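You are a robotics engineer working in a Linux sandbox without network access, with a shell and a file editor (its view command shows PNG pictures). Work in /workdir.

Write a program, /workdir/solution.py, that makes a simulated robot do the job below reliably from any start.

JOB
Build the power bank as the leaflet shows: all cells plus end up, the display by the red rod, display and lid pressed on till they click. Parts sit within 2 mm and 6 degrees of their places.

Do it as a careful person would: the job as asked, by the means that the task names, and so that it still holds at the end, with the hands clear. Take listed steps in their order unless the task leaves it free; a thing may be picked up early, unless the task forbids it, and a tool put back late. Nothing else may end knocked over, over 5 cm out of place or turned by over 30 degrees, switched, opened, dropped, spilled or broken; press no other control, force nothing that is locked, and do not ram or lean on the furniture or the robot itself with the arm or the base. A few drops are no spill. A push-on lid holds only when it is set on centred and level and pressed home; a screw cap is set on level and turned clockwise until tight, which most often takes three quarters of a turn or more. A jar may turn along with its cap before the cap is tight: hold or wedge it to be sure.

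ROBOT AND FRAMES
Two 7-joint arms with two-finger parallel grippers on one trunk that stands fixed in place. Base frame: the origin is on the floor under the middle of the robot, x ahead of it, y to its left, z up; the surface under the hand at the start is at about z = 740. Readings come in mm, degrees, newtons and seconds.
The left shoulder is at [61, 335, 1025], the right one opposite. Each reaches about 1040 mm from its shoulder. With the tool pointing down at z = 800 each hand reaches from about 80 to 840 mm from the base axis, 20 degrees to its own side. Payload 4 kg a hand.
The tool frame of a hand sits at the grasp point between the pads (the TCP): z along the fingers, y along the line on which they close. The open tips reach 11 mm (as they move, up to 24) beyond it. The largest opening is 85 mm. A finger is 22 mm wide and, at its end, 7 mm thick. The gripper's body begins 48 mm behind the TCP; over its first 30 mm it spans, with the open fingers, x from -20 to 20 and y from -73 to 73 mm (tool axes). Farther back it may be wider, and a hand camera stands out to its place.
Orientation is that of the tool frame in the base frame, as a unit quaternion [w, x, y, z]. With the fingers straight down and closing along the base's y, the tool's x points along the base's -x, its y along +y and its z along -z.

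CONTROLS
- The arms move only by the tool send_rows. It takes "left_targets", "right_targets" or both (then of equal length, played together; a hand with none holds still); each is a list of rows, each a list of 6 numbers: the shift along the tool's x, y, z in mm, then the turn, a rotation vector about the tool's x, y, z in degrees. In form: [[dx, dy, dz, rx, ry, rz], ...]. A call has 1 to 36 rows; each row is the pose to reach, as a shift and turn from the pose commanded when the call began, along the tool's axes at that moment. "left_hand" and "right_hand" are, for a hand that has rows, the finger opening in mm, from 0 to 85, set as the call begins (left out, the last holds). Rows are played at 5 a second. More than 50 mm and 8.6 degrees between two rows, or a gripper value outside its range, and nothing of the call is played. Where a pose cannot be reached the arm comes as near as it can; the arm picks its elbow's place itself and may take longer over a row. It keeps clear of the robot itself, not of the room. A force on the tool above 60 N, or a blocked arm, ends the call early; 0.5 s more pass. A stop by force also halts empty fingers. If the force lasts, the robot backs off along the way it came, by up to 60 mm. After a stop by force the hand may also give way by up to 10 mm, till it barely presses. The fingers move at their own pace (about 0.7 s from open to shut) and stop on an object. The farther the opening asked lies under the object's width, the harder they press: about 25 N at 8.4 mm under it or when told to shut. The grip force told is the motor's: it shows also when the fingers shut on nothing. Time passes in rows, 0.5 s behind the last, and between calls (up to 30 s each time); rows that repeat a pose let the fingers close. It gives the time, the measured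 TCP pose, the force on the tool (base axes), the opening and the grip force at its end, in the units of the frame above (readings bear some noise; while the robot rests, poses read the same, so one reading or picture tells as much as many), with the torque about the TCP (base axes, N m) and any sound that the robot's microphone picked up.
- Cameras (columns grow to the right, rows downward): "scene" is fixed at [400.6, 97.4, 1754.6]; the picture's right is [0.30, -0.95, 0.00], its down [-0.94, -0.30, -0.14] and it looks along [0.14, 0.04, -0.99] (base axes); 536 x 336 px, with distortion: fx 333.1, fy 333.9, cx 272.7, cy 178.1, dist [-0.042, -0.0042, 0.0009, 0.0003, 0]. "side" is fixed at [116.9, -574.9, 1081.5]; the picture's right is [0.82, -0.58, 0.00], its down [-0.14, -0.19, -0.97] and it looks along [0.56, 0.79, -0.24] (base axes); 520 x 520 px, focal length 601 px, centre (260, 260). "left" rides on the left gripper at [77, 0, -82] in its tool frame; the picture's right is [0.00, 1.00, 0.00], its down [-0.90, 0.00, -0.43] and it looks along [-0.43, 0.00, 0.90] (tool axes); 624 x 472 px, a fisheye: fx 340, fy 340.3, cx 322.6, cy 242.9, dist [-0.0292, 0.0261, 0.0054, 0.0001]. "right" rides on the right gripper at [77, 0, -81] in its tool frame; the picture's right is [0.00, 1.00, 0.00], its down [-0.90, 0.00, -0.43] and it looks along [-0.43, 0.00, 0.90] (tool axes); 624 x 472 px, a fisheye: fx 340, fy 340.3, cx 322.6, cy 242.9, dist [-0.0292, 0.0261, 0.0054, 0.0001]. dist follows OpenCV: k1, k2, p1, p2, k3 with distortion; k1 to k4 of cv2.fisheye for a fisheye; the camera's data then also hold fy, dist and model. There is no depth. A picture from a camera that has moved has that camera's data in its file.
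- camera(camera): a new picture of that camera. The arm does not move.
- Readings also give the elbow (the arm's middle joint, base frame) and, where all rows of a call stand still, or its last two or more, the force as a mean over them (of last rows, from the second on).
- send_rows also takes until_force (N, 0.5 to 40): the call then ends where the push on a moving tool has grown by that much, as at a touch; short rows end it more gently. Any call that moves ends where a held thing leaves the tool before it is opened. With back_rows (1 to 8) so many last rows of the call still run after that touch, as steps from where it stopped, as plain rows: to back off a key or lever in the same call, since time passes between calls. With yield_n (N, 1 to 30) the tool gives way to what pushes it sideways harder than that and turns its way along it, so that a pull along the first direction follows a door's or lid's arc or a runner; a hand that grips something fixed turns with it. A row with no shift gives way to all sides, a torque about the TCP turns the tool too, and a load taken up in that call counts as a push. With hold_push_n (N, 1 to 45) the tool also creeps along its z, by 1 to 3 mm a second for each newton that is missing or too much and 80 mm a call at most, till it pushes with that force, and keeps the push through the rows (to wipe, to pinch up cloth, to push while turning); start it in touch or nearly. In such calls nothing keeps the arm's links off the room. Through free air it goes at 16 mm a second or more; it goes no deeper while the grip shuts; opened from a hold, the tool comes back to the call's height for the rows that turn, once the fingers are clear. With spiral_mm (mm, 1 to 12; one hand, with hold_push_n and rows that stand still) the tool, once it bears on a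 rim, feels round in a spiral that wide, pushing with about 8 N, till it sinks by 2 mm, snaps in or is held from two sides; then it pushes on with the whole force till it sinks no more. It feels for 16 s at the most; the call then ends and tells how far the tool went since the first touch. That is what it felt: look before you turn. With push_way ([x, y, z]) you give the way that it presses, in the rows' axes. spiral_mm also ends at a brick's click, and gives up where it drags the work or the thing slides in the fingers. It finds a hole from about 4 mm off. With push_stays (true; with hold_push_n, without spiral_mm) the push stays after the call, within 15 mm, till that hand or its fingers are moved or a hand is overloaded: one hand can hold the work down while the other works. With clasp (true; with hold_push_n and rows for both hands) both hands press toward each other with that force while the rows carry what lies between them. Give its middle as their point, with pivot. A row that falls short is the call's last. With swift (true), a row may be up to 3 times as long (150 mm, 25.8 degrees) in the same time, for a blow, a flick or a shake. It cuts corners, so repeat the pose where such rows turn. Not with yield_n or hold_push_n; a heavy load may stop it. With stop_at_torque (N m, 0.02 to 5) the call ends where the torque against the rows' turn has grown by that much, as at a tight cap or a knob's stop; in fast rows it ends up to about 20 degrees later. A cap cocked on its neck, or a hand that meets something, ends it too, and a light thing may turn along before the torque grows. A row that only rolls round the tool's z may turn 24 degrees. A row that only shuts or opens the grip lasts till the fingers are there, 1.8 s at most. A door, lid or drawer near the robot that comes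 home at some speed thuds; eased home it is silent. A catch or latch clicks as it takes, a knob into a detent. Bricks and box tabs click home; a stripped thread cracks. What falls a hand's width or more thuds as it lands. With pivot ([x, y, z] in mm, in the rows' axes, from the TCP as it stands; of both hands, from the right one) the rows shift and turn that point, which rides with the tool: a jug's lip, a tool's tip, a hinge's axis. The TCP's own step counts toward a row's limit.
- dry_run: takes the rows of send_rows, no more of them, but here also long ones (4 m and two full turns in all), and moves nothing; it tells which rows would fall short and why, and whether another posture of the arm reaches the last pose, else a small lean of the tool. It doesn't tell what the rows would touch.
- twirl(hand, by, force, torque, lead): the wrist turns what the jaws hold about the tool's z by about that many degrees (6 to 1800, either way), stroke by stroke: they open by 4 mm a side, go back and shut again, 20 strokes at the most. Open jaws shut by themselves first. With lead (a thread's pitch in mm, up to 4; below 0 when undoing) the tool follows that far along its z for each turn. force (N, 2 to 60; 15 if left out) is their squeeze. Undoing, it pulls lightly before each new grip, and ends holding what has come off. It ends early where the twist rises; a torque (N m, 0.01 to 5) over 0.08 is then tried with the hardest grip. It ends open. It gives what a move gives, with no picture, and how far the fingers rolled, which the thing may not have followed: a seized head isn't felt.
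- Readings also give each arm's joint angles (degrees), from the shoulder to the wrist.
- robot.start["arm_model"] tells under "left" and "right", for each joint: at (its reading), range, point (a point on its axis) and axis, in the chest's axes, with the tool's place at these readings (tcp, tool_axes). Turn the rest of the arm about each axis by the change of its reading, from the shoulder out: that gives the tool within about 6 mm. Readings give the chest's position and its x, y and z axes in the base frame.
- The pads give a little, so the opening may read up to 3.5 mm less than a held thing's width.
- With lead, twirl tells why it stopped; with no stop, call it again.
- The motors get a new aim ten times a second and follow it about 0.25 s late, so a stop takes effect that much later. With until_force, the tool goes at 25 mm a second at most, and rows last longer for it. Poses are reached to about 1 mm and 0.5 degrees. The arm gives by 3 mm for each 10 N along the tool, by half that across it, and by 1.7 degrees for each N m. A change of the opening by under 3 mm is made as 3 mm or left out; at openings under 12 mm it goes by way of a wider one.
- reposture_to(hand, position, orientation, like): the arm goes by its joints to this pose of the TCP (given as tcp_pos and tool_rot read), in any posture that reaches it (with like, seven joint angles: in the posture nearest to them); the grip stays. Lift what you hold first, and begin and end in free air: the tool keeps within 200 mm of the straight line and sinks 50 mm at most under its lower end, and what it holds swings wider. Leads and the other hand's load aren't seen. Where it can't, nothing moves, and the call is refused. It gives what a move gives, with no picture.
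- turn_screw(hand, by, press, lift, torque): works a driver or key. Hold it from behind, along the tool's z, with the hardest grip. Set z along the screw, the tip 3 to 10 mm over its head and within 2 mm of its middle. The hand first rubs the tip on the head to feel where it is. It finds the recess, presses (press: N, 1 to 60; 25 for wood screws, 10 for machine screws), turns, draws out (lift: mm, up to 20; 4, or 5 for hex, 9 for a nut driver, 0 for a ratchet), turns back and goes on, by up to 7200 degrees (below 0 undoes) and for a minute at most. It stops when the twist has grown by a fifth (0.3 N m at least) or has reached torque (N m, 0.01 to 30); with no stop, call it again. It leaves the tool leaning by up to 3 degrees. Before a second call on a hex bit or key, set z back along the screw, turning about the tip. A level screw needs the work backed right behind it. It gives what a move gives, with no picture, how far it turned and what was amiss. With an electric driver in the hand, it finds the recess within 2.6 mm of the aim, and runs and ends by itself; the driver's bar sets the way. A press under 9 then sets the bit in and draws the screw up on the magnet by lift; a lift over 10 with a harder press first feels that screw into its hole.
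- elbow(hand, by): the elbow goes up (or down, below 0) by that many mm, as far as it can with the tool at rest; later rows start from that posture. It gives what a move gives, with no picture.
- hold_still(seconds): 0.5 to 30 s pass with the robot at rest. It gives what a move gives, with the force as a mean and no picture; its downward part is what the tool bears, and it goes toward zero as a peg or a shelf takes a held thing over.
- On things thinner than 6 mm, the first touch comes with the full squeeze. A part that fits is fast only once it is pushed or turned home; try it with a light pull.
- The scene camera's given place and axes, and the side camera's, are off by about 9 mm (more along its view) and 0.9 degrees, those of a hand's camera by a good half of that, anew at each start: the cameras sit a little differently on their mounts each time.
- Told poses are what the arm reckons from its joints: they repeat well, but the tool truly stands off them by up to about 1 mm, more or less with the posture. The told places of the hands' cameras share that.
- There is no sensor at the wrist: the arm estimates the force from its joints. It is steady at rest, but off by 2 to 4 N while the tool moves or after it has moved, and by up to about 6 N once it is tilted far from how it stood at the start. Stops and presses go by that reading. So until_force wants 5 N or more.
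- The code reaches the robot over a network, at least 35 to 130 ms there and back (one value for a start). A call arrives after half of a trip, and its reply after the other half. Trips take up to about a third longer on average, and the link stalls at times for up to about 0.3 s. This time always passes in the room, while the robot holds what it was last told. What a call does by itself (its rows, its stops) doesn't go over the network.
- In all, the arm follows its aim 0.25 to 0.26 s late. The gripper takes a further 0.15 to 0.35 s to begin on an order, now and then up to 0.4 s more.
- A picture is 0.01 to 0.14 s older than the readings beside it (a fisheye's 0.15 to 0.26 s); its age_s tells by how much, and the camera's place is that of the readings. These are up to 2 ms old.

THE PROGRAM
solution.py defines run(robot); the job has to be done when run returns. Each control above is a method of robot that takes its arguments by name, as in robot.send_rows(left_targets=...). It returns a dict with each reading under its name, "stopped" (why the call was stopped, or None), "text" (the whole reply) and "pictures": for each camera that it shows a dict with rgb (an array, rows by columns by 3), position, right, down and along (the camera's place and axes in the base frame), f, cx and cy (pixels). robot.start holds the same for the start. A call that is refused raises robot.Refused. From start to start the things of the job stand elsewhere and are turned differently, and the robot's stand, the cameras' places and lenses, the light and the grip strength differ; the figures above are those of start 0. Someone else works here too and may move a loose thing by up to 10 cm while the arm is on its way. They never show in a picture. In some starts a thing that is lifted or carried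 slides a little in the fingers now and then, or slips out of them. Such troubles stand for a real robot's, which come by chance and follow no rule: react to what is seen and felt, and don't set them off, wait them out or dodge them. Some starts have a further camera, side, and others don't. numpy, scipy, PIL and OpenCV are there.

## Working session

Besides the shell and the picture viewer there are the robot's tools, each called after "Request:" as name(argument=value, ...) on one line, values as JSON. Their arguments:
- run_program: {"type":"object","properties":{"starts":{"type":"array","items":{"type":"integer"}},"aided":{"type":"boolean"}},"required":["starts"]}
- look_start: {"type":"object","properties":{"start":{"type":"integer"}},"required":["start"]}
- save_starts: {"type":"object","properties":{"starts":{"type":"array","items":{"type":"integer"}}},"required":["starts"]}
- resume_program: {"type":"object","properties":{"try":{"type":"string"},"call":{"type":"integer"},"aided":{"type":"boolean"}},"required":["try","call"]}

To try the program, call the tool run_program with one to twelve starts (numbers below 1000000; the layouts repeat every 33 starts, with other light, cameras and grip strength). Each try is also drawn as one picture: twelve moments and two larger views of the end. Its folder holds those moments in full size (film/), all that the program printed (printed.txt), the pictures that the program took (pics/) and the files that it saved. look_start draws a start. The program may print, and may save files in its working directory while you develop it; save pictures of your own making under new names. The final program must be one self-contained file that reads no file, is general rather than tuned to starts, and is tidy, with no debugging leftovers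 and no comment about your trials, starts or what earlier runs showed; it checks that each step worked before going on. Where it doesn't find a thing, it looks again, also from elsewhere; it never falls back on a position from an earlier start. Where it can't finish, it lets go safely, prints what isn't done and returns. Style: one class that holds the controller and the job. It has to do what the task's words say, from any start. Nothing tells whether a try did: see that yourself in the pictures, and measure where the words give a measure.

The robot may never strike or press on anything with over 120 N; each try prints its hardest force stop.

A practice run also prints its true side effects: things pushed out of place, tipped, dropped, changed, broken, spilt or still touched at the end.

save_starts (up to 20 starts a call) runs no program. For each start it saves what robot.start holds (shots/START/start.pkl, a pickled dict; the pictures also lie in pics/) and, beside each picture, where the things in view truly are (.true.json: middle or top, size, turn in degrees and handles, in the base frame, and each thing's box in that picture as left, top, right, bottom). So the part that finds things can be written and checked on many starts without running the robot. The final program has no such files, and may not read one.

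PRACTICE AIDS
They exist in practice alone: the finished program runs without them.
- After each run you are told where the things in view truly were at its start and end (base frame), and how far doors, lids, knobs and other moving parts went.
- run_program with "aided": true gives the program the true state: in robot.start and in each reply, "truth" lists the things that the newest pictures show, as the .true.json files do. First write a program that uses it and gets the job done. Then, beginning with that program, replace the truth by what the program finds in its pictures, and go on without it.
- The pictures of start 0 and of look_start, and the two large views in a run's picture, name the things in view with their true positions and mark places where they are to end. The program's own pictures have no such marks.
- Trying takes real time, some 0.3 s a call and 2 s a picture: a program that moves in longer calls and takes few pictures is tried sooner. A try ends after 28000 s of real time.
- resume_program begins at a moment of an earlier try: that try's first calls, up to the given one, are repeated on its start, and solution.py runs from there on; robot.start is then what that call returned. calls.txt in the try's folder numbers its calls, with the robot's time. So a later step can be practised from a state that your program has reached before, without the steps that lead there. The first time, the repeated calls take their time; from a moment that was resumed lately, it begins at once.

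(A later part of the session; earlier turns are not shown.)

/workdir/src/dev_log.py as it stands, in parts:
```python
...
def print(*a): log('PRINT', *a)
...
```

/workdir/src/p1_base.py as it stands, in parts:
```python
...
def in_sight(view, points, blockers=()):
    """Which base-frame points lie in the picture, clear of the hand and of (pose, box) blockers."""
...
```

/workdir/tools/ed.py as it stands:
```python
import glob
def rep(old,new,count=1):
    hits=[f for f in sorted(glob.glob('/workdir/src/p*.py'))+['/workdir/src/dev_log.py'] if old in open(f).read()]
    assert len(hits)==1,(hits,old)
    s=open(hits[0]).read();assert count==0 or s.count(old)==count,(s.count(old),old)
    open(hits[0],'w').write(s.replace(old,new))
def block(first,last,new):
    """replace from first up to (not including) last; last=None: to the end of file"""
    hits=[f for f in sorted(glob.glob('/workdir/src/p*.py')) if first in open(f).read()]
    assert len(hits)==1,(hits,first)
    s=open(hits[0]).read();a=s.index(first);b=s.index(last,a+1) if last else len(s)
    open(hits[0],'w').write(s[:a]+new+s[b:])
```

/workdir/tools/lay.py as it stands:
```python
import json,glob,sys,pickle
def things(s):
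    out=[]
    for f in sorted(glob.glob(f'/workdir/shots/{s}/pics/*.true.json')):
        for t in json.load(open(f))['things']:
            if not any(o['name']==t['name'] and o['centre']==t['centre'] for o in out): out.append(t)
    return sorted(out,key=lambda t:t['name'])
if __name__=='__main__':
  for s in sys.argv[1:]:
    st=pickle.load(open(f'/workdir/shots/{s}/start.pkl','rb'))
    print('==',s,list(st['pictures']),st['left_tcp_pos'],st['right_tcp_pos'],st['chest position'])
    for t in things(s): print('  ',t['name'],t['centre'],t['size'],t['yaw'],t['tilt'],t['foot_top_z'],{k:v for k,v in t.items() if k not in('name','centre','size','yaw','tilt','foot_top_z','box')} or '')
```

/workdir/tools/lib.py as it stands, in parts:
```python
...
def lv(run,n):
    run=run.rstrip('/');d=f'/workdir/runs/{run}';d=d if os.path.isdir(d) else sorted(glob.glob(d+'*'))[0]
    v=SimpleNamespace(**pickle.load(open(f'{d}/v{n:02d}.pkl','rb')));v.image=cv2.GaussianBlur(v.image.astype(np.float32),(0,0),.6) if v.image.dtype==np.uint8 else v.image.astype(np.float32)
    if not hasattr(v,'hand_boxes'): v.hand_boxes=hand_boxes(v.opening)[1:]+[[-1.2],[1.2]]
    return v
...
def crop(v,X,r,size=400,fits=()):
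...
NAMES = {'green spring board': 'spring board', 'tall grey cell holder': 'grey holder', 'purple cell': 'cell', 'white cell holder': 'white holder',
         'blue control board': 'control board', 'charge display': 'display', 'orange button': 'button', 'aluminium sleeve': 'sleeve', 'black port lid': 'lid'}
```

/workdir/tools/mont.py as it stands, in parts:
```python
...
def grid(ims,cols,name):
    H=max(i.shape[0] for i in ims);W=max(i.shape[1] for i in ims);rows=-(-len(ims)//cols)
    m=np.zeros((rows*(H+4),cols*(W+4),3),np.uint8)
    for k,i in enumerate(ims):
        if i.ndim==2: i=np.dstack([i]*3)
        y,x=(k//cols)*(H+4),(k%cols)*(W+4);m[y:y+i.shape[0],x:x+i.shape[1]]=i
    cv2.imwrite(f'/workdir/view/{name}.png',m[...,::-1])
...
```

```bash
cd /workdir; awk '/^PLAN 10 display call 346/,/^PRINT/' runs/022_start2/log.txt | cut -c1-200 | head -60; awk '/^PLAN 12 sleeve call 380/,/^PRINT/' runs/022_start13/log.txt | cut -c1-200 | tail -22
```

```text
PLAN 10 display call 346 ('display', 'right', (0, 0, 0, 0), 0, 'gap 42.7', 'direct') 0s
  view 79 t 576
    fit display sc 0.62 n 218 pose [245.04 163.11 -10.53   0.01   0.01  -0.  ] d [-0.23 -0.14 -0.03 -0.    0.02 -0.18]
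    fit display sc 0.56 n 218 pose [244.67 162.99 -10.53 179.33  -0.02  -0.  ] d [ 0.6   0.26 -0.03 -0.   -0.02 -0.85]
  REVIEW display True [245.04 163.11 -10.53   0.01   0.01  -0.  ] sc 0.62 st 0.01
  mv r call 351 t 578 [ 244.54  162.96  129.45 -179.77] e [ 0.51 -0.17  0.77]    F [0.6, -0.4, -1.5] o 29.5  load None
  mv r call 352 t 582 [ 245.14  163.16   31.45 -179.78] e [-0.09  0.06  0.24] 9   F [0.1, -0.6, -1.0] o 29.5  load None
  view 80 t 584
    fit display sc 0.62 n 218 pose [244.96 163.34 -10.52  -0.01   0.05  -0.  ] d [-0.09  0.24  0.01 -0.    0.03 -0.01]
  mv r call 355 t 585 [ 245.04  163.26   15.35 -179.78] e [0.01 0.16 0.77] 9   F [0.5, 0.1, -0.4] o 29.5  load None
  mv r call 356 t 586 [ 245.04  163.26   15.65 -179.78] e [0.01 0.16 0.47]    F [0.4, -0.1, -0.2] o 15.6  load None
  view 81 t 587
    fit display sc 0.56 n 180 pose [245.18 163.08 -10.42   0.28  -0.1   -0.02] d [ 0.1  -0.17  0.01  0.01 -0.04  0.09]
  HAND display [ 0.1  -0.17  0.01  0.01 -0.04  0.09]
  view 82 t 592
      T display [ 42.12 -33.33  98.05] 0.0 0
    fit display sc 0.59 n 180 pose [ 41.81 -32.65  93.84   0.04  -0.77   0.04] d [ 0.05 -0.05  0.16  0.03 -0.67  0.01]
    fit display sc 0.43 n 180 pose [ 41.77 -32.62  91.02   0.07  -0.13   0.02] d [ 0.   -0.03 -0.16  0.   -0.02  0.04]
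    fit display sc 0.46 n 180 pose [ 41.74 -32.56  87.85   0.07  -0.16   0.01] d [-0.02  0.03 -0.83 -0.   -0.06  0.03]
    fit display sc 0.41 n 180 pose [ 41.77 -32.53  85.92   0.05  -0.45   0.  ] d [ 0.01  0.06 -0.26 -0.01 -0.34  0.02]
    fit display sc 0.39 n 182 pose [ 41.76 -32.5   84.18   0.03   0.49   0.01] d [-0.01  0.1   0.5  -0.01  0.59 -0.01]
  HAND display [ 0.05 -0.05  0.16  0.03 -0.67  0.01]
    fit jig sc 0.86 n 248 pose [-0.03 -0.18 -0.21 -0.11  0.    0.  ] d [-0.03 -0.18 -0.21  0.    0.   -0.11]
    fit control board sc 0.76 n 364 pose [ 0.2  -0.32 76.2   0.08 -0.    0.02] d [ 0.23 -0.14  0.71  0.01 -0.01  0.19]
  mv r call 363 t 594 [ 43.09  -0.03 120.45 179.97] e [-0.73  0.    0.05]    F [-1.1, -1.6, 1.2] o 15.6  load [43.03 -0.25 94.44  0.07 -0.22  0.03]
  mv r call 364 t 596 [ 42.19   0.07 108.75 179.97] e [ 0.19  0.1  -1.74] 6   F [-1.3, -1.1, 4.5] o 15.6  load [42.13 -0.15 82.74  0.07 -0.22  0.03]
  LOWER display (-1, (0, 0)) True
  mv r call 365 t 597 [ 42.09   0.57 108.25 179.89] e [ 0.29  0.6  -1.24]    F [-0.2, -0.7, 3.6] o 25.2  load None
  mv r call 367 t 600 [ 42.09   0.07 156.35 179.89] e [0.35 0.02 0.68]    F [-0.7, -0.2, -0.9] o 25.2  load None
  mv r call 369 t 603 [ 41.99   0.17 118.05 179.89] e [0.01 0.17 0.47] 9   F [-2.3, 0.1, 0.0] o 0.0  load None
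  mv r call 370 t 607 [ 42.99   1.07 109.15 179.89] e [ -0.99   1.07 -23.63] 13 STOP  F [-1.2, -0.8, 0.5] o 0.0  load None
  mv r call 371 t 610 [ 42.69   0.27 109.15 179.89] e [ -0.69   0.27 -23.63] 17 STOP  F [0.1, -1.3, 0.1] o 0.0  load None
  mv r call 372 t 614 [ 42.89   0.47 108.95 179.89] e [ -0.89   0.47 -23.43] 21 STOP  F [-0.6, -1.3, 1.3] o 0.0  load None
  mv r call 373 t 619 [  43.09   -0.23  109.05 -179.78] e [ -1.09  -0.23 -23.53] 24 STOP  F [-0.5, -1.0, 1.6] o 0.0  load None
  mv r call 374 t 620 [  42.69   -1.13  157.45 -179.78] e [ 0.4 -0.9  1.6]    F [0.3, 0.8, 0.7] o 0.0  load None
PRINT Setback: the display did not click
    fit sleeve sc 0.61 n 299 pose [  0.41 -56.43  94.92  -0.03  -0.61  -0.06] d [ 0.23  0.01 -0.62 -0.15 -0.33  0.03]
    fit sleeve sc 0.62 n 301 pose [  1.33 -56.48  94.35   0.09  -1.12  -0.05] d [ 1.16 -0.03  1.31 -0.14 -0.84  0.15]
    fit sleeve sc 0.55 n 303 pose [  1.8  -56.5   93.91   0.1   -0.88  -0.06] d [ 1.63 -0.05  3.37 -0.15 -0.6   0.16]
    fit sleeve sc 0.49 n 310 pose [  0.56 -56.51  92.65  -0.03  -0.1    0.05] d [ 0.4  -0.06  4.61 -0.04  0.18  0.03]
    fit sleeve sc 0.32 n 334 pose [ -0.01 -56.44  84.27  -0.29  -1.05   0.17] d [-0.2   0.01 -1.26  0.08 -0.77 -0.22]
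  HAND sleeve [ 0.23  0.01 -0.62 -0.15 -0.33  0.03]
    fit jig sc 0.94 n 124 pose [-1.11 -0.17  0.02  0.14  0.01 -0.  ] d [-1.11 -0.17  0.02 -0.    0.01  0.14]
    fit control board sc 0.82 n 229 pose [-0.83  0.49 75.71  0.28 -0.05 -0.01] d [ 0.28  0.65 -0.01 -0.01 -0.06  0.14]
  mv l call 398 t 644 [   5.37    0.58   88.71 -179.46] e [0.25 0.15 0.31] 6   F [1.6, 1.1, -1.3] o 29.3  load [-1.09  0.57 -1.72  0.43  0.   -0.02]
  LOWER sleeve (-1, (0, 0)) True
  mv l call 399 t 645 [   5.67    0.78   88.91 -179.46] e [0.02 0.35 0.03]    F [1.1, -0.3, -1.2] o 39.1  load None
  mv l call 401 t 647 [   5.47    0.88  138.61 -179.47] e [0.15 0.44 0.38]    F [2.3, 0.1, -2.4] o 39.1  load None
  mv l call 402 t 649 [   5.57    0.88  138.71 -179.47] e [0.05 0.33 0.17]    F [2.3, 0.1, -2.3] o 85.1  load None
  view 87 t 650
      T sleeve [ 0.37  0.37 45.01] 180.0 0
    fit jig sc 0.75 n 274 pose [-0.84  0.21 -0.13  0.23 -0.    0.01] d [-0.84  0.21 -0.13  0.01 -0.    0.23]
    fit sleeve sc 0.62 n 464 pose [-0.84  0.42 -2.2   0.65 -0.15 -0.09] d [ 0.    0.21 -2.07 -0.09 -0.15  0.41]
    fit sleeve sc 0.51 n 464 pose [-1.36  0.26  1.71  0.86  0.68 -0.01] d [-0.52  0.05 -1.16 -0.02  0.69  0.63]
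    fit sleeve sc 0.51 n 464 pose [-0.08  0.16  5.74  0.65  0.17  0.09] d [ 0.76 -0.05 -0.13  0.08  0.18  0.41]
    fit sleeve sc 0.46 n 464 pose [-0.33  0.16  7.72  0.71  0.59  0.16] d [ 0.51 -0.05 -1.15  0.15  0.59  0.48]
  SEATED sleeve False
PRINT Setback: the sleeve does not sit in its place
```

```bash
cd /workdir; ls runs/022_start2 | head -20; ls runs/022_start2/film; sed -n '362,376p' runs/022_start2/calls.txt | cut -c1-220; grep -A8 "^PLAN 10 display" runs/022_start13/log.txt | head -3; awk '/^PLAN 10 display/,/^PLAN 11/' runs/022_start13/log.txt | cut -c1-200 | tail -24 | head -18
```

```text
calls.txt
film
film.png
log.txt
pics
printed.txt
solution.py
v00.pkl
v01.pkl
v02.pkl
v03.pkl
v04.pkl
v05.pkl
v06.pkl
v07.pkl
v08.pkl
v09.pkl
v10.pkl
v100.pkl
v101.pkl
00_0s.png
01_38s.png
02_72s.png
03_142s.png
04_183s.png
05_255s.png
06_317s.png
07_447s.png
08_556s.png
09_766s.png
10_895s.png
11_1027s.png
362 592.6 s camera
363 593.7 s send_rows
364 596.0 s send_rows
365 597.4 s send_rows
366 598.6 s send_rows
367 599.6 s send_rows
368 601.5 s send_rows
369 602.6 s send_rows
370 607.1 s send_rows
371 610.5 s send_rows
372 614.5 s send_rows
373 619.2 s send_rows
374 620.3 s send_rows
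375 621.7 s send_rows
376 622.9 s send_rows
PLAN 10 display call 328 ('display', 'right', (0, 0, -15, 0), 0, 'gap 62.4', 'direct') 0s
  view 73 t 542
    fit display sc 0.66 n 218 pose [269.63 148.48 -10.5  -28.29  -0.01   0.01] d [-0.43  0.04 -0.    0.01 -0.01 -0.71]
    fit display sc 0.42 n 189 pose [ 41.55 -32.64  86.19  -0.32   0.3   -0.07] d [-0.11 -0.14 -0.87  0.    0.14 -0.17]
    fit display sc 0.41 n 206 pose [ 41.48 -32.7   83.24  -0.24   0.41  -0.07] d [-0.18 -0.2  -1.32  0.    0.26 -0.1 ]
  HAND display [ 0.03  0.02  0.51 -0.01 -0.73  0.07]
    fit jig sc 0.87 n 192 pose [ 0.13  0.1   0.01  0.03  0.   -0.01] d [ 0.13  0.1   0.01 -0.01  0.    0.03]
    fit control board sc 0.79 n 336 pose [ 0.57  0.45 76.1   0.01 -0.01 -0.01] d [ 0.43  0.34  0.4   0.   -0.02 -0.02]
  mv r call 345 t 560 [ 50.17   0.07 121.79 179.84] e [-0.72 -0.3   0.29]    F [-0.6, -0.2, 0.5] o 16.0  load [43.18  0.23 93.94 -0.15  0.    0.12]
  mv r call 346 t 562 [ 49.57   0.37 110.89 180.  ] e [ 0.57 -0.01 -2.04] 6   F [-0.2, -0.7, 4.1] o 16.0  load [42.54  0.48 83.05  0.03  0.08  0.06]
  LOWER display (-1, (0, 0)) True
  mv r call 347 t 564 [ 49.77   0.27 108.79 180.  ] e [-0.2  -0.1  -0.08]    F [-0.3, -1.1, 1.0] o 26.0  load None
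  mv r call 349 t 566 [  49.37    0.17  158.89 -179.99] e [ 0.08 -0.07 -0.1 ]    F [0.1, -0.8, -1.2] o 26.0  load None
  mv r call 351 t 570 [  41.87    0.16  118.29 -179.93] e [0.13 0.16 0.22] 9   F [-0.1, -0.3, 1.7] o 0.0  load None
  mv r call 352 t 574 [  41.37    0.56  114.39 -179.93] e [  0.63   0.56 -28.88] 13 STOP  F [-0.4, -1.1, 3.6] o 0.0  load None
  mv r call 353 t 577 [  41.57    0.86  113.29 -179.93] e [  0.43   0.86 -27.78] 17 STOP  F [-1.4, 0.3, 3.9] o 0.0 snap load None
  mv r call 354 t 578 [  42.67    1.06  162.79 -179.93] e [-1.1  0.2  0.5]    F [0.0, -1.1, 0.5] o 0.0  load None
  mv r call 355 t 580 [  42.77    1.16  162.59 -179.93] e [-0.64  0.2   0.45]    F [0.1, -1.1, 0.4] o 85.1  load None
  view 77 t 581
      T display [42.37  1.06 85.59] 0.0 0
    fit jig sc 0.88 n 252 pose [ 0.39  0.04 -0.17  0.01 -0.   -0.01] d [ 0.39  0.04 -0.17 -0.01 -0.    0.01]
```

```bash
cd /workdir/tools; cat > /tmp/v.py <<'EOF'
import sys; sys.path.insert(0,'/workdir/tools')
from lib import *
ims=[crop(lv('022_start2',82),np.array([42,-15,88.]),110,450)]
for n in range(83,91):
    v=lv('022_start2',n)
    if in_sight(v,np.array([[30,0,85.]]))[0]: ims.append(crop(v,np.array([30,0,85.]),50,450))
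grid(ims[:3],3,'a')
EOF
python3 /tmp/v.py
```

```text
(no output)
```

View /workdir/view/a.png

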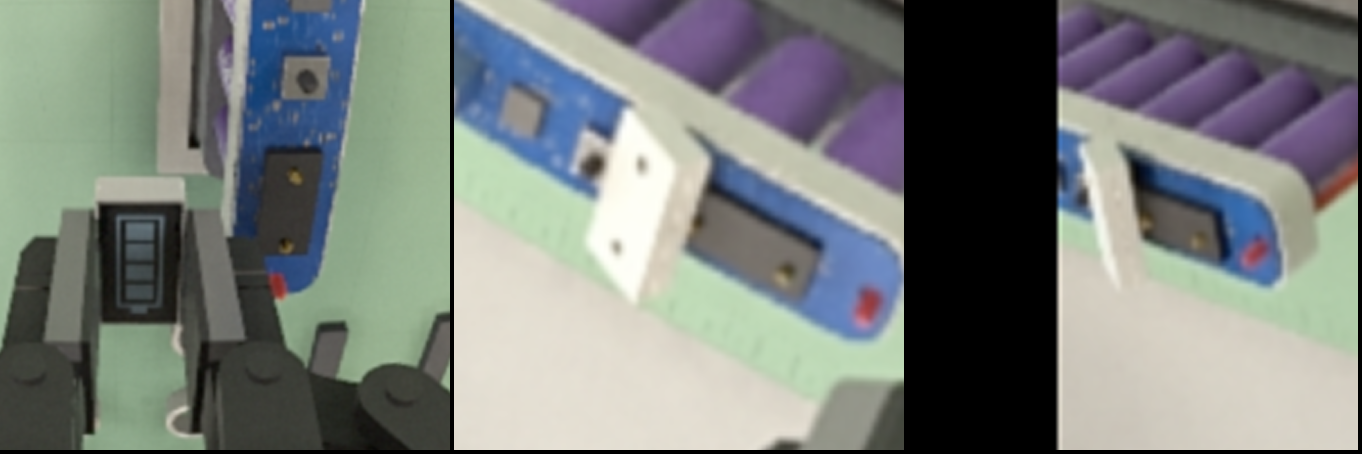

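```bash
cd /workdir/tools; sed -i '1i import sys; sys.path.insert(0,"/workdir/tools")' /tmp/e1.py; python3 /tmp/e1.py; grep -n FORCE ../src/dev_log.py | head -3; cat > ../solution.py <<'EOF'
import numpy as np
def run(robot):
    def see(tag):
        r = robot.camera(camera='right')
        t = [t for t in r['truth'] if 'display' in t['name'] or 'control' in t['name']]
        print(tag, r['right_tcp_pos'], r['right_wrist_force'], r['right_opening'], [(np.round(k['centre'], 1).tolist(), k['yaw'], k['tilt']) for k in t])
    def mv(rows, **k):
        r = robot.send_rows(right_targets=[[0, 0, z, 0, 0, 0] for z in rows], **k); print(r['right_tcp_pos'], r['right_wrist_force'], r.get('heard'))
    see('before')
    mv([-5, -12, -12]); see('up')
    mv([5, 10], until_force=6); see('down')
    mv([1, 2, 3, 4, 5, 6, 7], until_force=6); see('down')
    mv([0, 0], right_hand=25.6); see('open')
    mv([-12, -25, -25]); see('away')
EOF
```

```text
1:FORCE = False
51:        ok = super().seen_seated(step); log('  SEATED', step.kind.name, ok); return ok and not (FORCE and step.touch is not None)
53:        ok = super().felt_seated(step); log('  FELT', step.kind.name, ok); return ok or FORCE
```

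Request:
resume_program(try="022_start2", call=363, aided=true)

```text
start 2: the program crashed; ended at 594 s after 1 calls; force stops 0; side effects: pb display is still touched; picture: runs/023_start2/film.png
truly, at the start (base frame, mm): green spring board middle [680.0, -85.0, 755.0], turned -90.0 degrees; tall grey cell holder middle [634.0, 328.0, 755.0], turned 94.0 degrees; purple cell middle [419.0, -6.0, 749.0], turned 88.0 degrees; purple cell middle [510.0, -85.0, 778.0], turned -90.0 degrees; purple cell middle [510.0, -140.0, 778.0], turned -90.0 degrees; purple cell middle [565.0, -30.0, 778.0], turned -90.0 degrees; purple cell middle [565.0, -85.0, 778.0], turned -90.0 degrees; purple cell middle [565.0, -140.0, 778.0], turned -90.0 degrees; white cell holder middle [580.0, 345.0, 752.0], turned -90.0 degrees; blue control board middle [682.0, 152.0, 753.0], turned -134.0 degrees; orange button middle [609.0, -230.0, 745.0], turned -127.0 degrees; aluminium sleeve middle [769.0, 360.0, 790.0], turned -84.0 degrees; charge display middle [733.0, -115.0, 750.0], turned -90.0 degrees; black port lid middle [517.0, 440.0, 750.0], turned -76.0 degrees; black end cap middle [570.0, 130.0, 795.0], turned -90.0 degrees; green job board middle [625.0, 130.0, 759.0], turned -90.0 degrees
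truly, at the end (base frame, mm): green spring board middle [570.0, 130.0, 763.0], turned -90.0 degrees; tall grey cell holder middle [570.0, 130.0, 771.0], turned 90.0 degrees; purple cell middle [570.0, 78.0, 798.0], turned -34.0 degrees; purple cell middle [569.0, 119.0, 798.0], turned -90.0 degrees; purple cell middle [570.0, 182.0, 798.0], turned -90.0 degrees; purple cell middle [569.0, 140.0, 798.0], turned -90.0 degrees; purple cell middle [570.0, 98.0, 798.0], turned -90.0 degrees; purple cell middle [569.0, 161.0, 798.0], turned -90.0 degrees; white cell holder middle [570.0, 130.0, 827.0], turned -90.0 degrees; blue control board middle [570.0, 130.0, 839.0], turned -90.0 degrees; orange button middle [609.0, -230.0, 745.0], turned -127.0 degrees; aluminium sleeve middle [769.0, 360.0, 790.0], turned -84.0 degrees; charge display middle [570.0, 87.0, 855.0], turned -90.0 degrees; black port lid middle [517.0, 440.0, 750.0], turned -76.0 degrees; black end cap middle [570.0, 130.0, 795.0], turned -90.0 degrees; green job board middle [625.0, 130.0, 759.0], turned -90.0 degrees
Traceback (most recent call last):
  File "solution.py", line 9, in run
    see('before')
    ~~~^^^^^^^^^^
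  File "solution.py", line 6, in see
    print(tag, r['right_tcp_pos'], r['right_wrist_force'], r['right_opening'], [(np.round(k['centre'], 1).tolist(), k['yaw'], k['tilt']) for k in t])
               ~^^^^^^^^^^^^^^^^^
KeyError: 'right_tcp_pos'
```

```bash
cd /workdir; python3 - <<'EOF'
s=open('solution.py').read()
s=s.replace("r['right_tcp_pos'], r['right_wrist_force'], r['right_opening'], [(","[(")
s=s.replace("    see('before')\n    mv([-5, -12, -12]); see('up')\n    mv([5, 10], until_force=6); see('down')\n    mv([1, 2, 3, 4, 5, 6, 7], until_force=6); see('down')\n    mv([0, 0], right_hand=25.6); see('open')\n    mv([-12, -25, -25]); see('away')",
"    see('before')\n    mv([0, 0], right_hand=25.6); see('open')\n    mv([0, 0]); see('open2')\n    mv([-12, -25, -25]); see('away')")
open('solution.py','w').write(s)
EOF
```

```text
(no output)
```

Request:
resume_program(try="022_start2", call=364, aided=true)

```text
start 2: the program ran to its end; ended at 600 s after 7 calls; force stops 0; side effects: none; picture: runs/024_start2/film.png
truly, at the start (base frame, mm): green spring board middle [680.0, -85.0, 755.0], turned -90.0 degrees; tall grey cell holder middle [634.0, 328.0, 755.0], turned 94.0 degrees; purple cell middle [419.0, -6.0, 749.0], turned 88.0 degrees; purple cell middle [510.0, -85.0, 778.0], turned -90.0 degrees; purple cell middle [510.0, -140.0, 778.0], turned -90.0 degrees; purple cell middle [565.0, -30.0, 778.0], turned -90.0 degrees; purple cell middle [565.0, -85.0, 778.0], turned -90.0 degrees; purple cell middle [565.0, -140.0, 778.0], turned -90.0 degrees; white cell holder middle [580.0, 345.0, 752.0], turned -90.0 degrees; blue control board middle [682.0, 152.0, 753.0], turned -134.0 degrees; orange button middle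 [609.0, -230.0, 745.0], turned -127.0 degrees; aluminium sleeve middle [769.0, 360.0, 790.0], turned -84.0 degrees; charge display middle [733.0, -115.0, 750.0], turned -90.0 degrees; black port lid middle [517.0, 440.0, 750.0], turned -76.0 degrees; black end cap middle [570.0, 130.0, 795.0], turned -90.0 degrees; green job board middle [625.0, 130.0, 759.0], turned -90.0 degrees
truly, at the end (base frame, mm): tall grey cell holder middle [570.0, 130.0, 771.0], turned 90.0 degrees; purple cell middle [569.0, 78.0, 798.0], turned -34.0 degrees; purple cell middle [569.0, 120.0, 798.0], turned -89.0 degrees; purple cell middle [570.0, 181.0, 798.0], turned -91.0 degrees; purple cell middle [569.0, 141.0, 798.0], turned -91.0 degrees; purple cell middle [569.0, 99.0, 798.0], turned -90.0 degrees; purple cell middle [569.0, 161.0, 798.0], turned -90.0 degrees; white cell holder middle [570.0, 130.0, 827.0], turned -90.0 degrees; blue control board middle [570.0, 130.0, 839.0], turned -90.0 degrees; orange button middle [609.0, -230.0, 745.0], turned -127.0 degrees; aluminium sleeve middle [769.0, 360.0, 790.0], turned -84.0 degrees; charge display middle [565.0, 87.0, 866.0], turned -90.0 degrees; black port lid middle [517.0, 440.0, 750.0], turned -76.0 degrees; black end cap middle [570.0, 130.0, 795.0], turned -90.0 degrees; green job board middle [625.0, 130.0, 759.0], turned -90.0 degrees; power bank leaflet middle [916.0, 163.0, 873.0], turned -88.0 degrees
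before [([570.0, 130.0, 839.0], -90.0, 0), ([570.0, 88.0, 843.0], -90.0, 1)]
[571.2, 88.2, 864.1] [0.1, -0.4, 3.8] None
open [([567.0, 130.0, 839.0], -90.0, 2), ([567.0, 88.0, 843.0], -90.0, 2)]
[571.2, 88.2, 864.1] [0.0, -0.6, 3.9] None
open2 [([567.0, 130.0, 839.0], -90.0, 2), ([567.0, 88.0, 843.0], -90.0, 2)]
[570.6, 87.5, 887.9] [-0.9, 0.2, -0.9] None
away [([570.0, 130.0, 839.0], -90.0, 0), ([565.0, 87.0, 866.0], -90.0, 0)]
```

```bash
cd /workdir; ls runs/024_start2/pics | tail -8; python3 - <<'EOF'
import glob,cv2,numpy as np
fs=sorted(glob.glob('/workdir/runs/024_start2/pics/*right.png'))[-4:]
ims=[cv2.resize(cv2.imread(f)[200:340,250:390],None,fx=3.2,fy=3.2,interpolation=cv2.INTER_CUBIC) for f in (fs[0],fs[1],fs[3])]
cv2.imwrite('/workdir/view/a.png',np.hstack(ims))
EOF
```

```text
408_right.json
408_right.png
410_right.json
410_right.png
412_right.json
412_right.png
414_right.json
414_right.png
```

View /workdir/view/a.png

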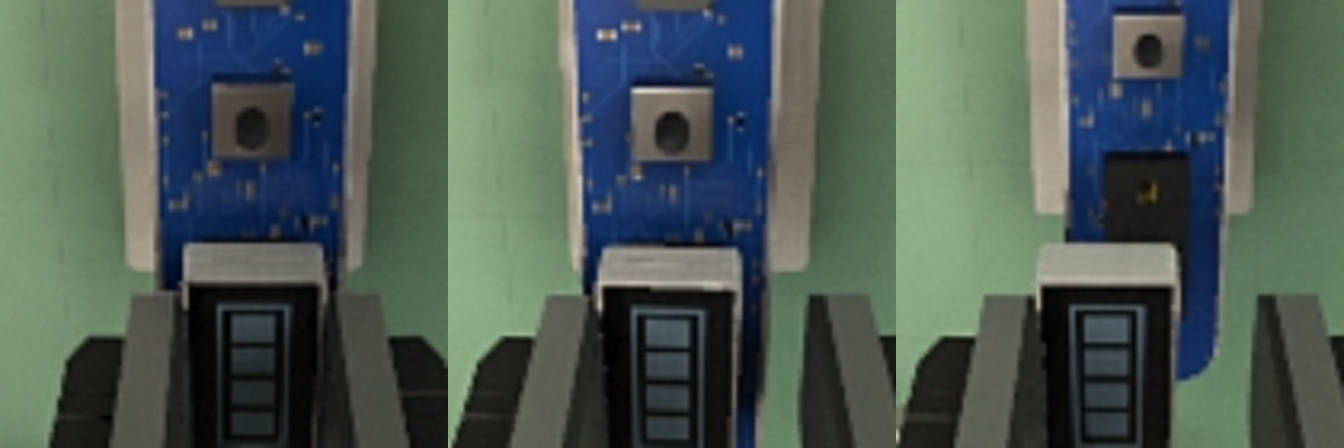

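```bash
cd /workdir; grep -h -A12 "^PLAN 10 display" runs/0{19,20,21,22}*/log.txt | grep -E "^  mv.* o 1[0-9]\.[0-9]" | cut -c1-150; cat > solution.py <<'EOF'
import numpy as np
def run(robot):
    def see(tag):
        r = robot.camera(camera='right')
        t = [t for t in r['truth'] if 'display' in t['name']]
        print(tag, [(np.round(k['centre'], 1).tolist(), k['yaw'], k['tilt']) for k in t])
    def mv(rows, **k):
        r = robot.send_rows(right_targets=[[0, 0, z, 0, 0, 0] for z in rows], **k); print(r['right_tcp_pos'], r['right_wrist_force'], r['right_opening'], r['right_grip_force'])
    see('before')
    mv([0, 0], right_hand=0)
    mv([0, 0], right_hand=26); see('open')
    mv([0, 0], right_hand=0)
    mv([-8, -15, -15]); see('up')
    mv([8, 15, 15])
    mv([0, 0], right_hand=26); see('open')
    mv([0, 0], right_hand=14)
    mv([-8, -15, -15]); see('up')
    mv([8, 15, 15])
    mv([0, 0], right_hand=26); see('open')
EOF
```

```text
  mv r call 430 t 715 [242.39 193.82  17.64  22.38] e [-0.22  0.33 -0.04]    F [-1.7, 1.3, 1.4] o 16.0  load None
  mv r call 435 t 723 [ 42.36 -31.76 120.94 179.67] e [-0.18  0.62  0.44]    F [-1.9, 1.3, 0.7] o 16.0  load [ 42.12 -31.85  92.56  -0.36   0.11  -0.1
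  mv r call 295 t 520 [244.63 157.57  16.97  89.61] e [ 0.06 -0.1   0.32]    F [0.3, -1.9, 0.6] o 10.0  load None
  mv l call 354 t 632 [89.99 99.61 16.19 45.45] e [-0.52 -0.14 -0.08]    F [0.6, 1.3, 0.5] o 16.0  load None
  mv r call 275 t 484 [251.54 160.07  17.74  69.02] e [ 0.4  -0.33  0.5 ]    F [-0.1, -0.5, 0.4] o 16.1  load None
  mv l call 294 t 520 [89.37 99.68 15.41 90.64] e [-0.17 -0.57  0.72]    F [1.5, -0.2, 2.2] o 16.1  load None
  mv r call 338 t 552 [275.5  144.94  17.89 152.  ] e [-0.57 -0.33  0.13]    F [-1.8, -0.9, 0.2] o 16.0  load None
  mv r call 356 t 586 [ 245.04  163.26   15.65 -179.78] e [0.01 0.16 0.47]    F [0.4, -0.1, -0.2] o 15.6  load None
```

Request:
resume_program(try="022_start2", call=355, aided=true)

```text
start 2: the program ran to its end; ended at 598 s after 16 calls; force stops 0; side effects: none; picture: runs/025_start2/film.png
truly, at the start (base frame, mm): green spring board middle [680.0, -85.0, 755.0], turned -90.0 degrees; tall grey cell holder middle [634.0, 328.0, 755.0], turned 94.0 degrees; purple cell middle [419.0, -6.0, 749.0], turned 88.0 degrees; purple cell middle [510.0, -85.0, 778.0], turned -90.0 degrees; purple cell middle [510.0, -140.0, 778.0], turned -90.0 degrees; purple cell middle [565.0, -30.0, 778.0], turned -90.0 degrees; purple cell middle [565.0, -85.0, 778.0], turned -90.0 degrees; purple cell middle [565.0, -140.0, 778.0], turned -90.0 degrees; white cell holder middle [580.0, 345.0, 752.0], turned -90.0 degrees; blue control board middle [682.0, 152.0, 753.0], turned -134.0 degrees; orange button middle [609.0, -230.0, 745.0], turned -127.0 degrees; aluminium sleeve middle [769.0, 360.0, 790.0], turned -84.0 degrees; charge display middle [733.0, -115.0, 750.0], turned -90.0 degrees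; black port lid middle [517.0, 440.0, 750.0], turned -76.0 degrees; black end cap middle [570.0, 130.0, 795.0], turned -90.0 degrees; green job board middle [625.0, 130.0, 759.0], turned -90.0 degrees
truly, at the end (base frame, mm): green spring board middle [570.0, 130.0, 763.0], turned -90.0 degrees; tall grey cell holder middle [570.0, 130.0, 771.0], turned 90.0 degrees; purple cell middle [570.0, 78.0, 798.0], turned -34.0 degrees; purple cell middle [569.0, 119.0, 798.0], turned -90.0 degrees; purple cell middle [570.0, 182.0, 798.0], turned -90.0 degrees; purple cell middle [569.0, 140.0, 798.0], turned -90.0 degrees; purple cell middle [570.0, 98.0, 798.0], turned -90.0 degrees; purple cell middle [569.0, 161.0, 798.0], turned -90.0 degrees; white cell holder middle [570.0, 130.0, 827.0], turned -90.0 degrees; blue control board middle [570.0, 130.0, 839.0], turned -90.0 degrees; orange button middle [609.0, -230.0, 745.0], turned -127.0 degrees; aluminium sleeve middle [769.0, 360.0, 790.0], turned -84.0 degrees; charge display middle [733.0, -115.0, 750.0], turned -90.0 degrees; black port lid middle [517.0, 440.0, 750.0], turned -76.0 degrees; green job board middle [625.0, 130.0, 759.0], turned -90.0 degrees; black end cap middle [570.0, 130.0, 795.0], turned -90.0 degrees
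before [([733.0, -115.0, 750.0], -90.0, 0)]
[733.1, -115.2, 772.0] [0.5, 0.0, -0.4] 15.6 34.8
[733.1, -115.2, 772.0] [0.4, -0.1, -0.5] 25.9 0.0
open [([727.0, -115.0, 750.0], -90.0, 1)]
[733.2, -115.2, 772.1] [0.9, -0.1, 0.1] 16.3 34.6
[733.0, -115.1, 786.8] [0.4, -0.3, -0.8] 16.1 34.0
up [([733.0, -115.0, 765.0], -90.0, 5)]
[733.0, -114.9, 772.0] [-0.3, 0.5, 2.1] 16.1 34.9
[732.9, -114.9, 771.9] [0.1, 0.4, 1.7] 26.4 0.0
open [([733.0, -114.0, 750.0], -90.0, 0)]
[733.0, -114.8, 772.0] [0.2, 0.3, 1.6] 16.1 19.7
[733.5, -114.6, 787.1] [-0.4, -0.4, -0.7] 16.1 19.7
up [([733.0, -114.0, 765.0], -90.0, 0)]
[732.9, -115.4, 772.1] [-0.9, 0.6, -0.2] 16.1 19.6
[732.9, -115.4, 771.9] [-0.7, 0.3, -0.7] 25.9 0.1
open [([733.0, -115.0, 750.0], -90.0, 0)]
```

```bash
cd /workdir; cat > solution.py <<'EOF'
import numpy as np
def run(robot):
    def mv(y=0, z=0, **k):
        r = robot.send_rows(right_targets=[[0, y, z, 0, 0, 0]] * 2, **k); return r['right_opening']
    rng = np.random.default_rng(0)
    for target in (14, 0, 14, 0):
        out = []
        for i in range(25):
            o = mv(right_hand=target)
            if target: o = (o, mv(right_hand=0))
            out.append(o); mv(right_hand=30)
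            mv(y=(-1) ** i * rng.uniform(0.7, 1.5), z=0)
        print(target, out)
EOF
```

```text
(no output)
```

Request:
resume_program(try="022_start2", call=355)

```text
start 2: the program ran to its end; ended at 1034 s after 350 calls; force stops 0; side effects: none; picture: runs/026_start2/film.png
truly, at the start (base frame, mm): green spring board middle [680.0, -85.0, 755.0], turned -90.0 degrees; tall grey cell holder middle [634.0, 328.0, 755.0], turned 94.0 degrees; purple cell middle [419.0, -6.0, 749.0], turned 88.0 degrees; purple cell middle [510.0, -85.0, 778.0], turned -90.0 degrees; purple cell middle [510.0, -140.0, 778.0], turned -90.0 degrees; purple cell middle [565.0, -30.0, 778.0], turned -90.0 degrees; purple cell middle [565.0, -85.0, 778.0], turned -90.0 degrees; purple cell middle [565.0, -140.0, 778.0], turned -90.0 degrees; white cell holder middle [580.0, 345.0, 752.0], turned -90.0 degrees; blue control board middle [682.0, 152.0, 753.0], turned -134.0 degrees; orange button middle [609.0, -230.0, 745.0], turned -127.0 degrees; aluminium sleeve middle [769.0, 360.0, 790.0], turned -84.0 degrees; charge display middle [733.0, -115.0, 750.0], turned -90.0 degrees; black port lid middle [517.0, 440.0, 750.0], turned -76.0 degrees; black end cap middle [570.0, 130.0, 795.0], turned -90.0 degrees; green job board middle [625.0, 130.0, 759.0], turned -90.0 degrees
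truly, at the end (base frame, mm): tall grey cell holder middle [570.0, 130.0, 771.0], turned 90.0 degrees; purple cell middle [570.0, 78.0, 798.0], turned -34.0 degrees; purple cell middle [569.0, 119.0, 798.0], turned -90.0 degrees; purple cell middle [570.0, 182.0, 798.0], turned -90.0 degrees; purple cell middle [569.0, 140.0, 798.0], turned -90.0 degrees; purple cell middle [570.0, 98.0, 798.0], turned -90.0 degrees; purple cell middle [569.0, 161.0, 798.0], turned -90.0 degrees; white cell holder middle [570.0, 130.0, 827.0], turned -90.0 degrees; blue control board middle [570.0, 130.0, 839.0], turned -90.0 degrees; orange button middle [609.0, -230.0, 745.0], turned -127.0 degrees; aluminium sleeve middle [769.0, 360.0, 790.0], turned -84.0 degrees; charge display middle [741.0, -111.0, 750.0], turned -90.0 degrees; black port lid middle [517.0, 440.0, 750.0], turned -76.0 degrees; green job board middle [625.0, 130.0, 759.0], turned -90.0 degrees; black end cap middle [570.0, 130.0, 795.0], turned -90.0 degrees; power bank leaflet middle [916.0, 163.0, 873.0], turned -88.0 degrees
14 [(16.1, 16.1), (16.1, 16.1), (16.1, 16.1), (16.1, 16.1), (16.1, 16.1), (16.1, 16.1), (16.1, 16.1), (16.1, 16.1), (16.1, 16.1), (16.1, 16.1), (16.1, 16.1), (16.1, 16.1), (16.1, 16.1), (16.1, 16.1), (16.1, 16.1), (16.1, 16.1), (16.1, 16.1), (16.1, 16.1), (16.1, 16.1), (16.1, 16.1), (16.1, 16.1), (16.1, 16.1), (16.1, 16.1), (16.1, 16.1), (16.1, 16.1)]
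0 [16.1, 16.1, 16.1, 16.1, 16.1, 16.1, 16.1, 16.1, 16.1, 16.1, 16.1, 16.1, 16.1, 16.1, 16.1, 16.1, 16.1, 16.1, 16.1, 16.1, 16.1, 16.1, 16.1, 16.1, 16.1]
14 [(16.1, 16.1), (16.1, 16.1), (16.1, 16.1), (16.1, 16.1), (16.1, 16.1), (16.1, 16.1), (16.1, 16.1), (16.1, 16.1), (16.3, 16.1), (16.1, 16.1), (16.1, 16.1), (16.1, 16.1), (16.1, 16.1), (16.1, 16.1), (16.1, 16.1), (16.1, 16.1), (16.1, 16.1), (16.1, 16.1), (16.1, 16.1), (16.1, 16.1), (16.1, 16.1), (16.1, 16.1), (16.1, 16.1), (16.1, 16.1), (16.1, 16.1)]
0 [16.1, 16.1, 16.1, 16.1, 16.1, 16.1, 16.1, 16.1, 16.1, 16.3, 16.1, 16.1, 16.1, 16.1, 16.1, 16.1, 16.1, 16.1, 16.1, 16.1, 16.1, 16.1, 16.1, 16.1, 16.1]
```

```bash
cd /workdir; awk '/^PLAN 7 cell call 229/,/^PLAN 8/' runs/022_start2/log.txt | grep -E "PLAN|REVIEW|HAND|mv|view|T cell" | cut -c1-170 | sed -n '1,12p;20,60p'
```

```text
PLAN 7 cell call 229 ('cell', 'left', (0, 0, -45, 0), 0, 'gap 88.3', ('detour', array([ 90. , 100. , -10.5, 180. ,   0. ,   0. ]))) 1s
  view 54 t 373
  REVIEW cell True [ 135.14 -183.53   -7.41   87.77   90.      0.22] sc 0.73 st 0.02
PLAN 7 cell call 233 ('cell', 'left', (0, 0, -60, 0), 0, 'gap 19.9', ('detour', array([ 90. , 100. , -10.5, 180. ,   0. ,   0. ]))) 1s
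  view 55 t 383
  REVIEW cell True [ 137.75 -117.93   -7.44   87.63   89.96  179.92] sc 0.73 st 0.02
PLAN 7 cell call 237 ('cell', 'left', (0, 0, -45, 0), 0, 'gap 87.6', ('detour', array([ 90. , 100. , -10.5, 180. ,   0. ,   0. ]))) 1s
  view 56 t 394
  REVIEW cell True [ 135.01 -183.36   -7.44  -92.35   89.97 -179.94] sc 0.71 st 0.02
PLAN 7 cell call 241 ('cell', 'left', (0, 0, -60, 0), 0, 'gap 19.8', ('detour', array([ 90. , 100. , -10.5, 180. ,   0. ,   0. ]))) 1s
  view 57 t 405
  REVIEW cell True [ 137.61 -117.96   -7.41   87.57   90.    179.98] sc 0.79 st 0.02
  view 60 t 438
  REVIEW cell True [ 137.69 -118.56   -7.44   87.68   89.99 -179.92] sc 0.66 st 0.02
  mv l call 258 t 440 [ 134.69 -185.69  131.61  -92.32] e [ 0.01  0.19 -0.22]    F [-0.7, 0.5, 1.8] o 32.4  load None
  mv l call 259 t 444 [ 135.49 -185.39   37.11  -92.23] e [-0.11 -0.6   0.14] 9   F [-2.0, 0.4, 4.0] o 32.4  load None
  view 61 t 445
  mv l call 262 t 447 [ 135.29 -185.89    9.81  -92.23] e [ 0.23 -0.42 -0.24] 9   F [-1.3, 1.0, 1.6] o 32.4  load None
  mv l call 263 t 449 [ 135.29 -185.89    9.81  -92.23] e [ 0.23 -0.42 -0.24]    F [-1.2, 1.0, 1.9] o 18.0  load None
  view 62 t 450
  HAND cell [ 0.16  0.36 -0.15  0.28  0.01 -0.01]
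  view 63 t 457
      T cell [ 90.13 100.12 138.81] 237.0 1
  HAND cell [ 0.03  0.02 -0.42  0.11 -0.01  0.01]
  mv l call 270 t 458 [ 73.03  99.99 173.81  -0.14] e [-0.02 -0.07  0.15]    F [-0.5, -0.2, -1.7] o 18.0  load [ 90.28  99.77 105.93 179.99   0.16   0.25]
  mv l call 271 t 463 [ 73.43 100.09  66.91  -0.14] e [-0.02 -0.17  0.72] 9   F [-0.4, -0.5, 0.7] o 18.0  load [ 90.68  99.87  -0.97 179.99   0.16   0.25]
  mv l call 272 t 465 [ 73.33 100.29  57.31  -0.14] e [ 0.9  -0.38 -0.34] 6   F [-0.1, 1.2, 2.0] o 18.0  load [ 90.58 100.07 -10.57 179.99   0.16   0.25]
  mv l call 273 t 466 [73.53 99.69 56.11 -0.62] e [0.19 0.23 0.64]    F [0.9, 0.7, -1.3] o 28.1  load None
PLAN 7 cell call 275 ('cell', 'left', (0, 0, 0, 0), 0, 'gap 29.7', 'direct') 0s
  view 64 t 473
      T cell [ 91.13 100.13  21.81] 237.0 0
  REVIEW cell True [ 90.5  100.08 -10.57 180.    -0.05   0.08] sc 0.68 st 0.03
  mv l call 279 t 475 [ 90.63  99.82 129.81   0.03] e [0.07 0.35 0.42]    F [-1.2, 0.6, 0.3] o 31.9  load None
  mv l call 280 t 477 [ 90.33 100.32  88.31   0.03] e [-0.23 -0.15  0.37] 9   F [0.3, 0.4, 1.1] o 31.9  load None
  view 65 t 478
  mv l call 283 t 480 [ 90.72 100.42  55.61   0.03] e [ 0.17 -0.25  0.21] 9   F [-0.2, -0.9, 0.5] o 31.9  load None
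  mv l call 284 t 481 [ 90.72 100.42  55.71   0.03] e [ 0.17 -0.25  0.11]    F [-0.3, -0.8, 0.5] o 18.0  load None
  view 66 t 482
  HAND cell [-0.11 -0.07  0.01  0.    0.28 -0.  ]
  view 67 t 492
      T cell [ 51.42 -48.95 124.81] 56.0 0
  HAND cell [ 0.07 -0.11 -0.11 -0.1   0.05 -0.  ]
  mv l call 293 t 496 [ 52.02  -0.95  96.61 179.79] e [-0.05 -0.33  0.45] 9   F [-0.6, -1.4, 0.3] o 18.0  load [52.62 -1.04 30.23 -0.21 -0.08 -0.02]
  mv l call 294 t 500 [ 52.12  -0.25  75.51 179.79] e [-0.16  0.37 -2.15] 6   F [-0.4, -0.5, 4.9] o 18.0  load [52.62 -0.25  9.13 -0.21  0.    0.06]
  mv l call 295 t 501 [ 51.72  -0.55  73.11 179.79] e [0.25 0.07 0.25]    F [-0.4, -1.0, 1.3] o 27.6  load None
  mv l call 297 t 503 [ 51.92  -0.55 130.81 179.79] e [ 0.02  0.06 -0.52]    F [-0.3, -1.6, 0.2] o 27.6  load None
  mv l call 298 t 505 [ 51.72  -0.35 130.11 179.79] e [0.22 0.25 0.26]    F [-0.8, -0.8, 0.2] o 85.2  load None
  view 68 t 506
      T cell [52.32  0.05 41.81] 56.0 0
PLAN 8 white holder call 300 ('white holder', 'left', (0, 0, 0, 0), 0, 'gap 16.0', 'direct') 0s
```

```bash
cd /workdir/tools; export OMP_NUM_THREADS=1 OPENBLAS_NUM_THREADS=1; cat > /tmp/v.py <<'EOF'
import sys; sys.path.insert(0,'/workdir/tools')
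from lib import *
for s in range(33):
    o=[(t['name'],t['tilt'],t['centre']) for t in things(s) if t['name'] in NAMES and t['tilt']>8]
    if o: print(s,o)
ims=[crop(lv('022_start2',n),np.array([136.3,-151,-7.]),r,380) for n,r in ((54,60),(55,60),(61,110),(20,40),(19,40))]
ims.append(crop(lv('022_start2',64),np.array([90,100,54.]),50,380))
grid(ims,3,'a')
EOF
python3 /tmp/v.py
```

```text
1 [('purple cell', 90, [532.0, -243.0, 749.0])]
2 [('purple cell', 90, [419.0, -6.0, 749.0])]
4 [('purple cell', 90, [430.0, 61.0, 749.0])]
8 [('aluminium sleeve', 90, [408.0, 410.0, 754.0])]
9 [('blue control board', 9, [659.0, -171.0, 751.0])]
26 [('blue control board', 16, [724.0, -166.0, 751.0])]
29 [('purple cell', 90, [472.0, 112.0, 749.0])]
32 [('orange button', 96, [718.0, -121.0, 746.0]), ('purple cell', 90, [416.0, 104.0, 749.0])]
```

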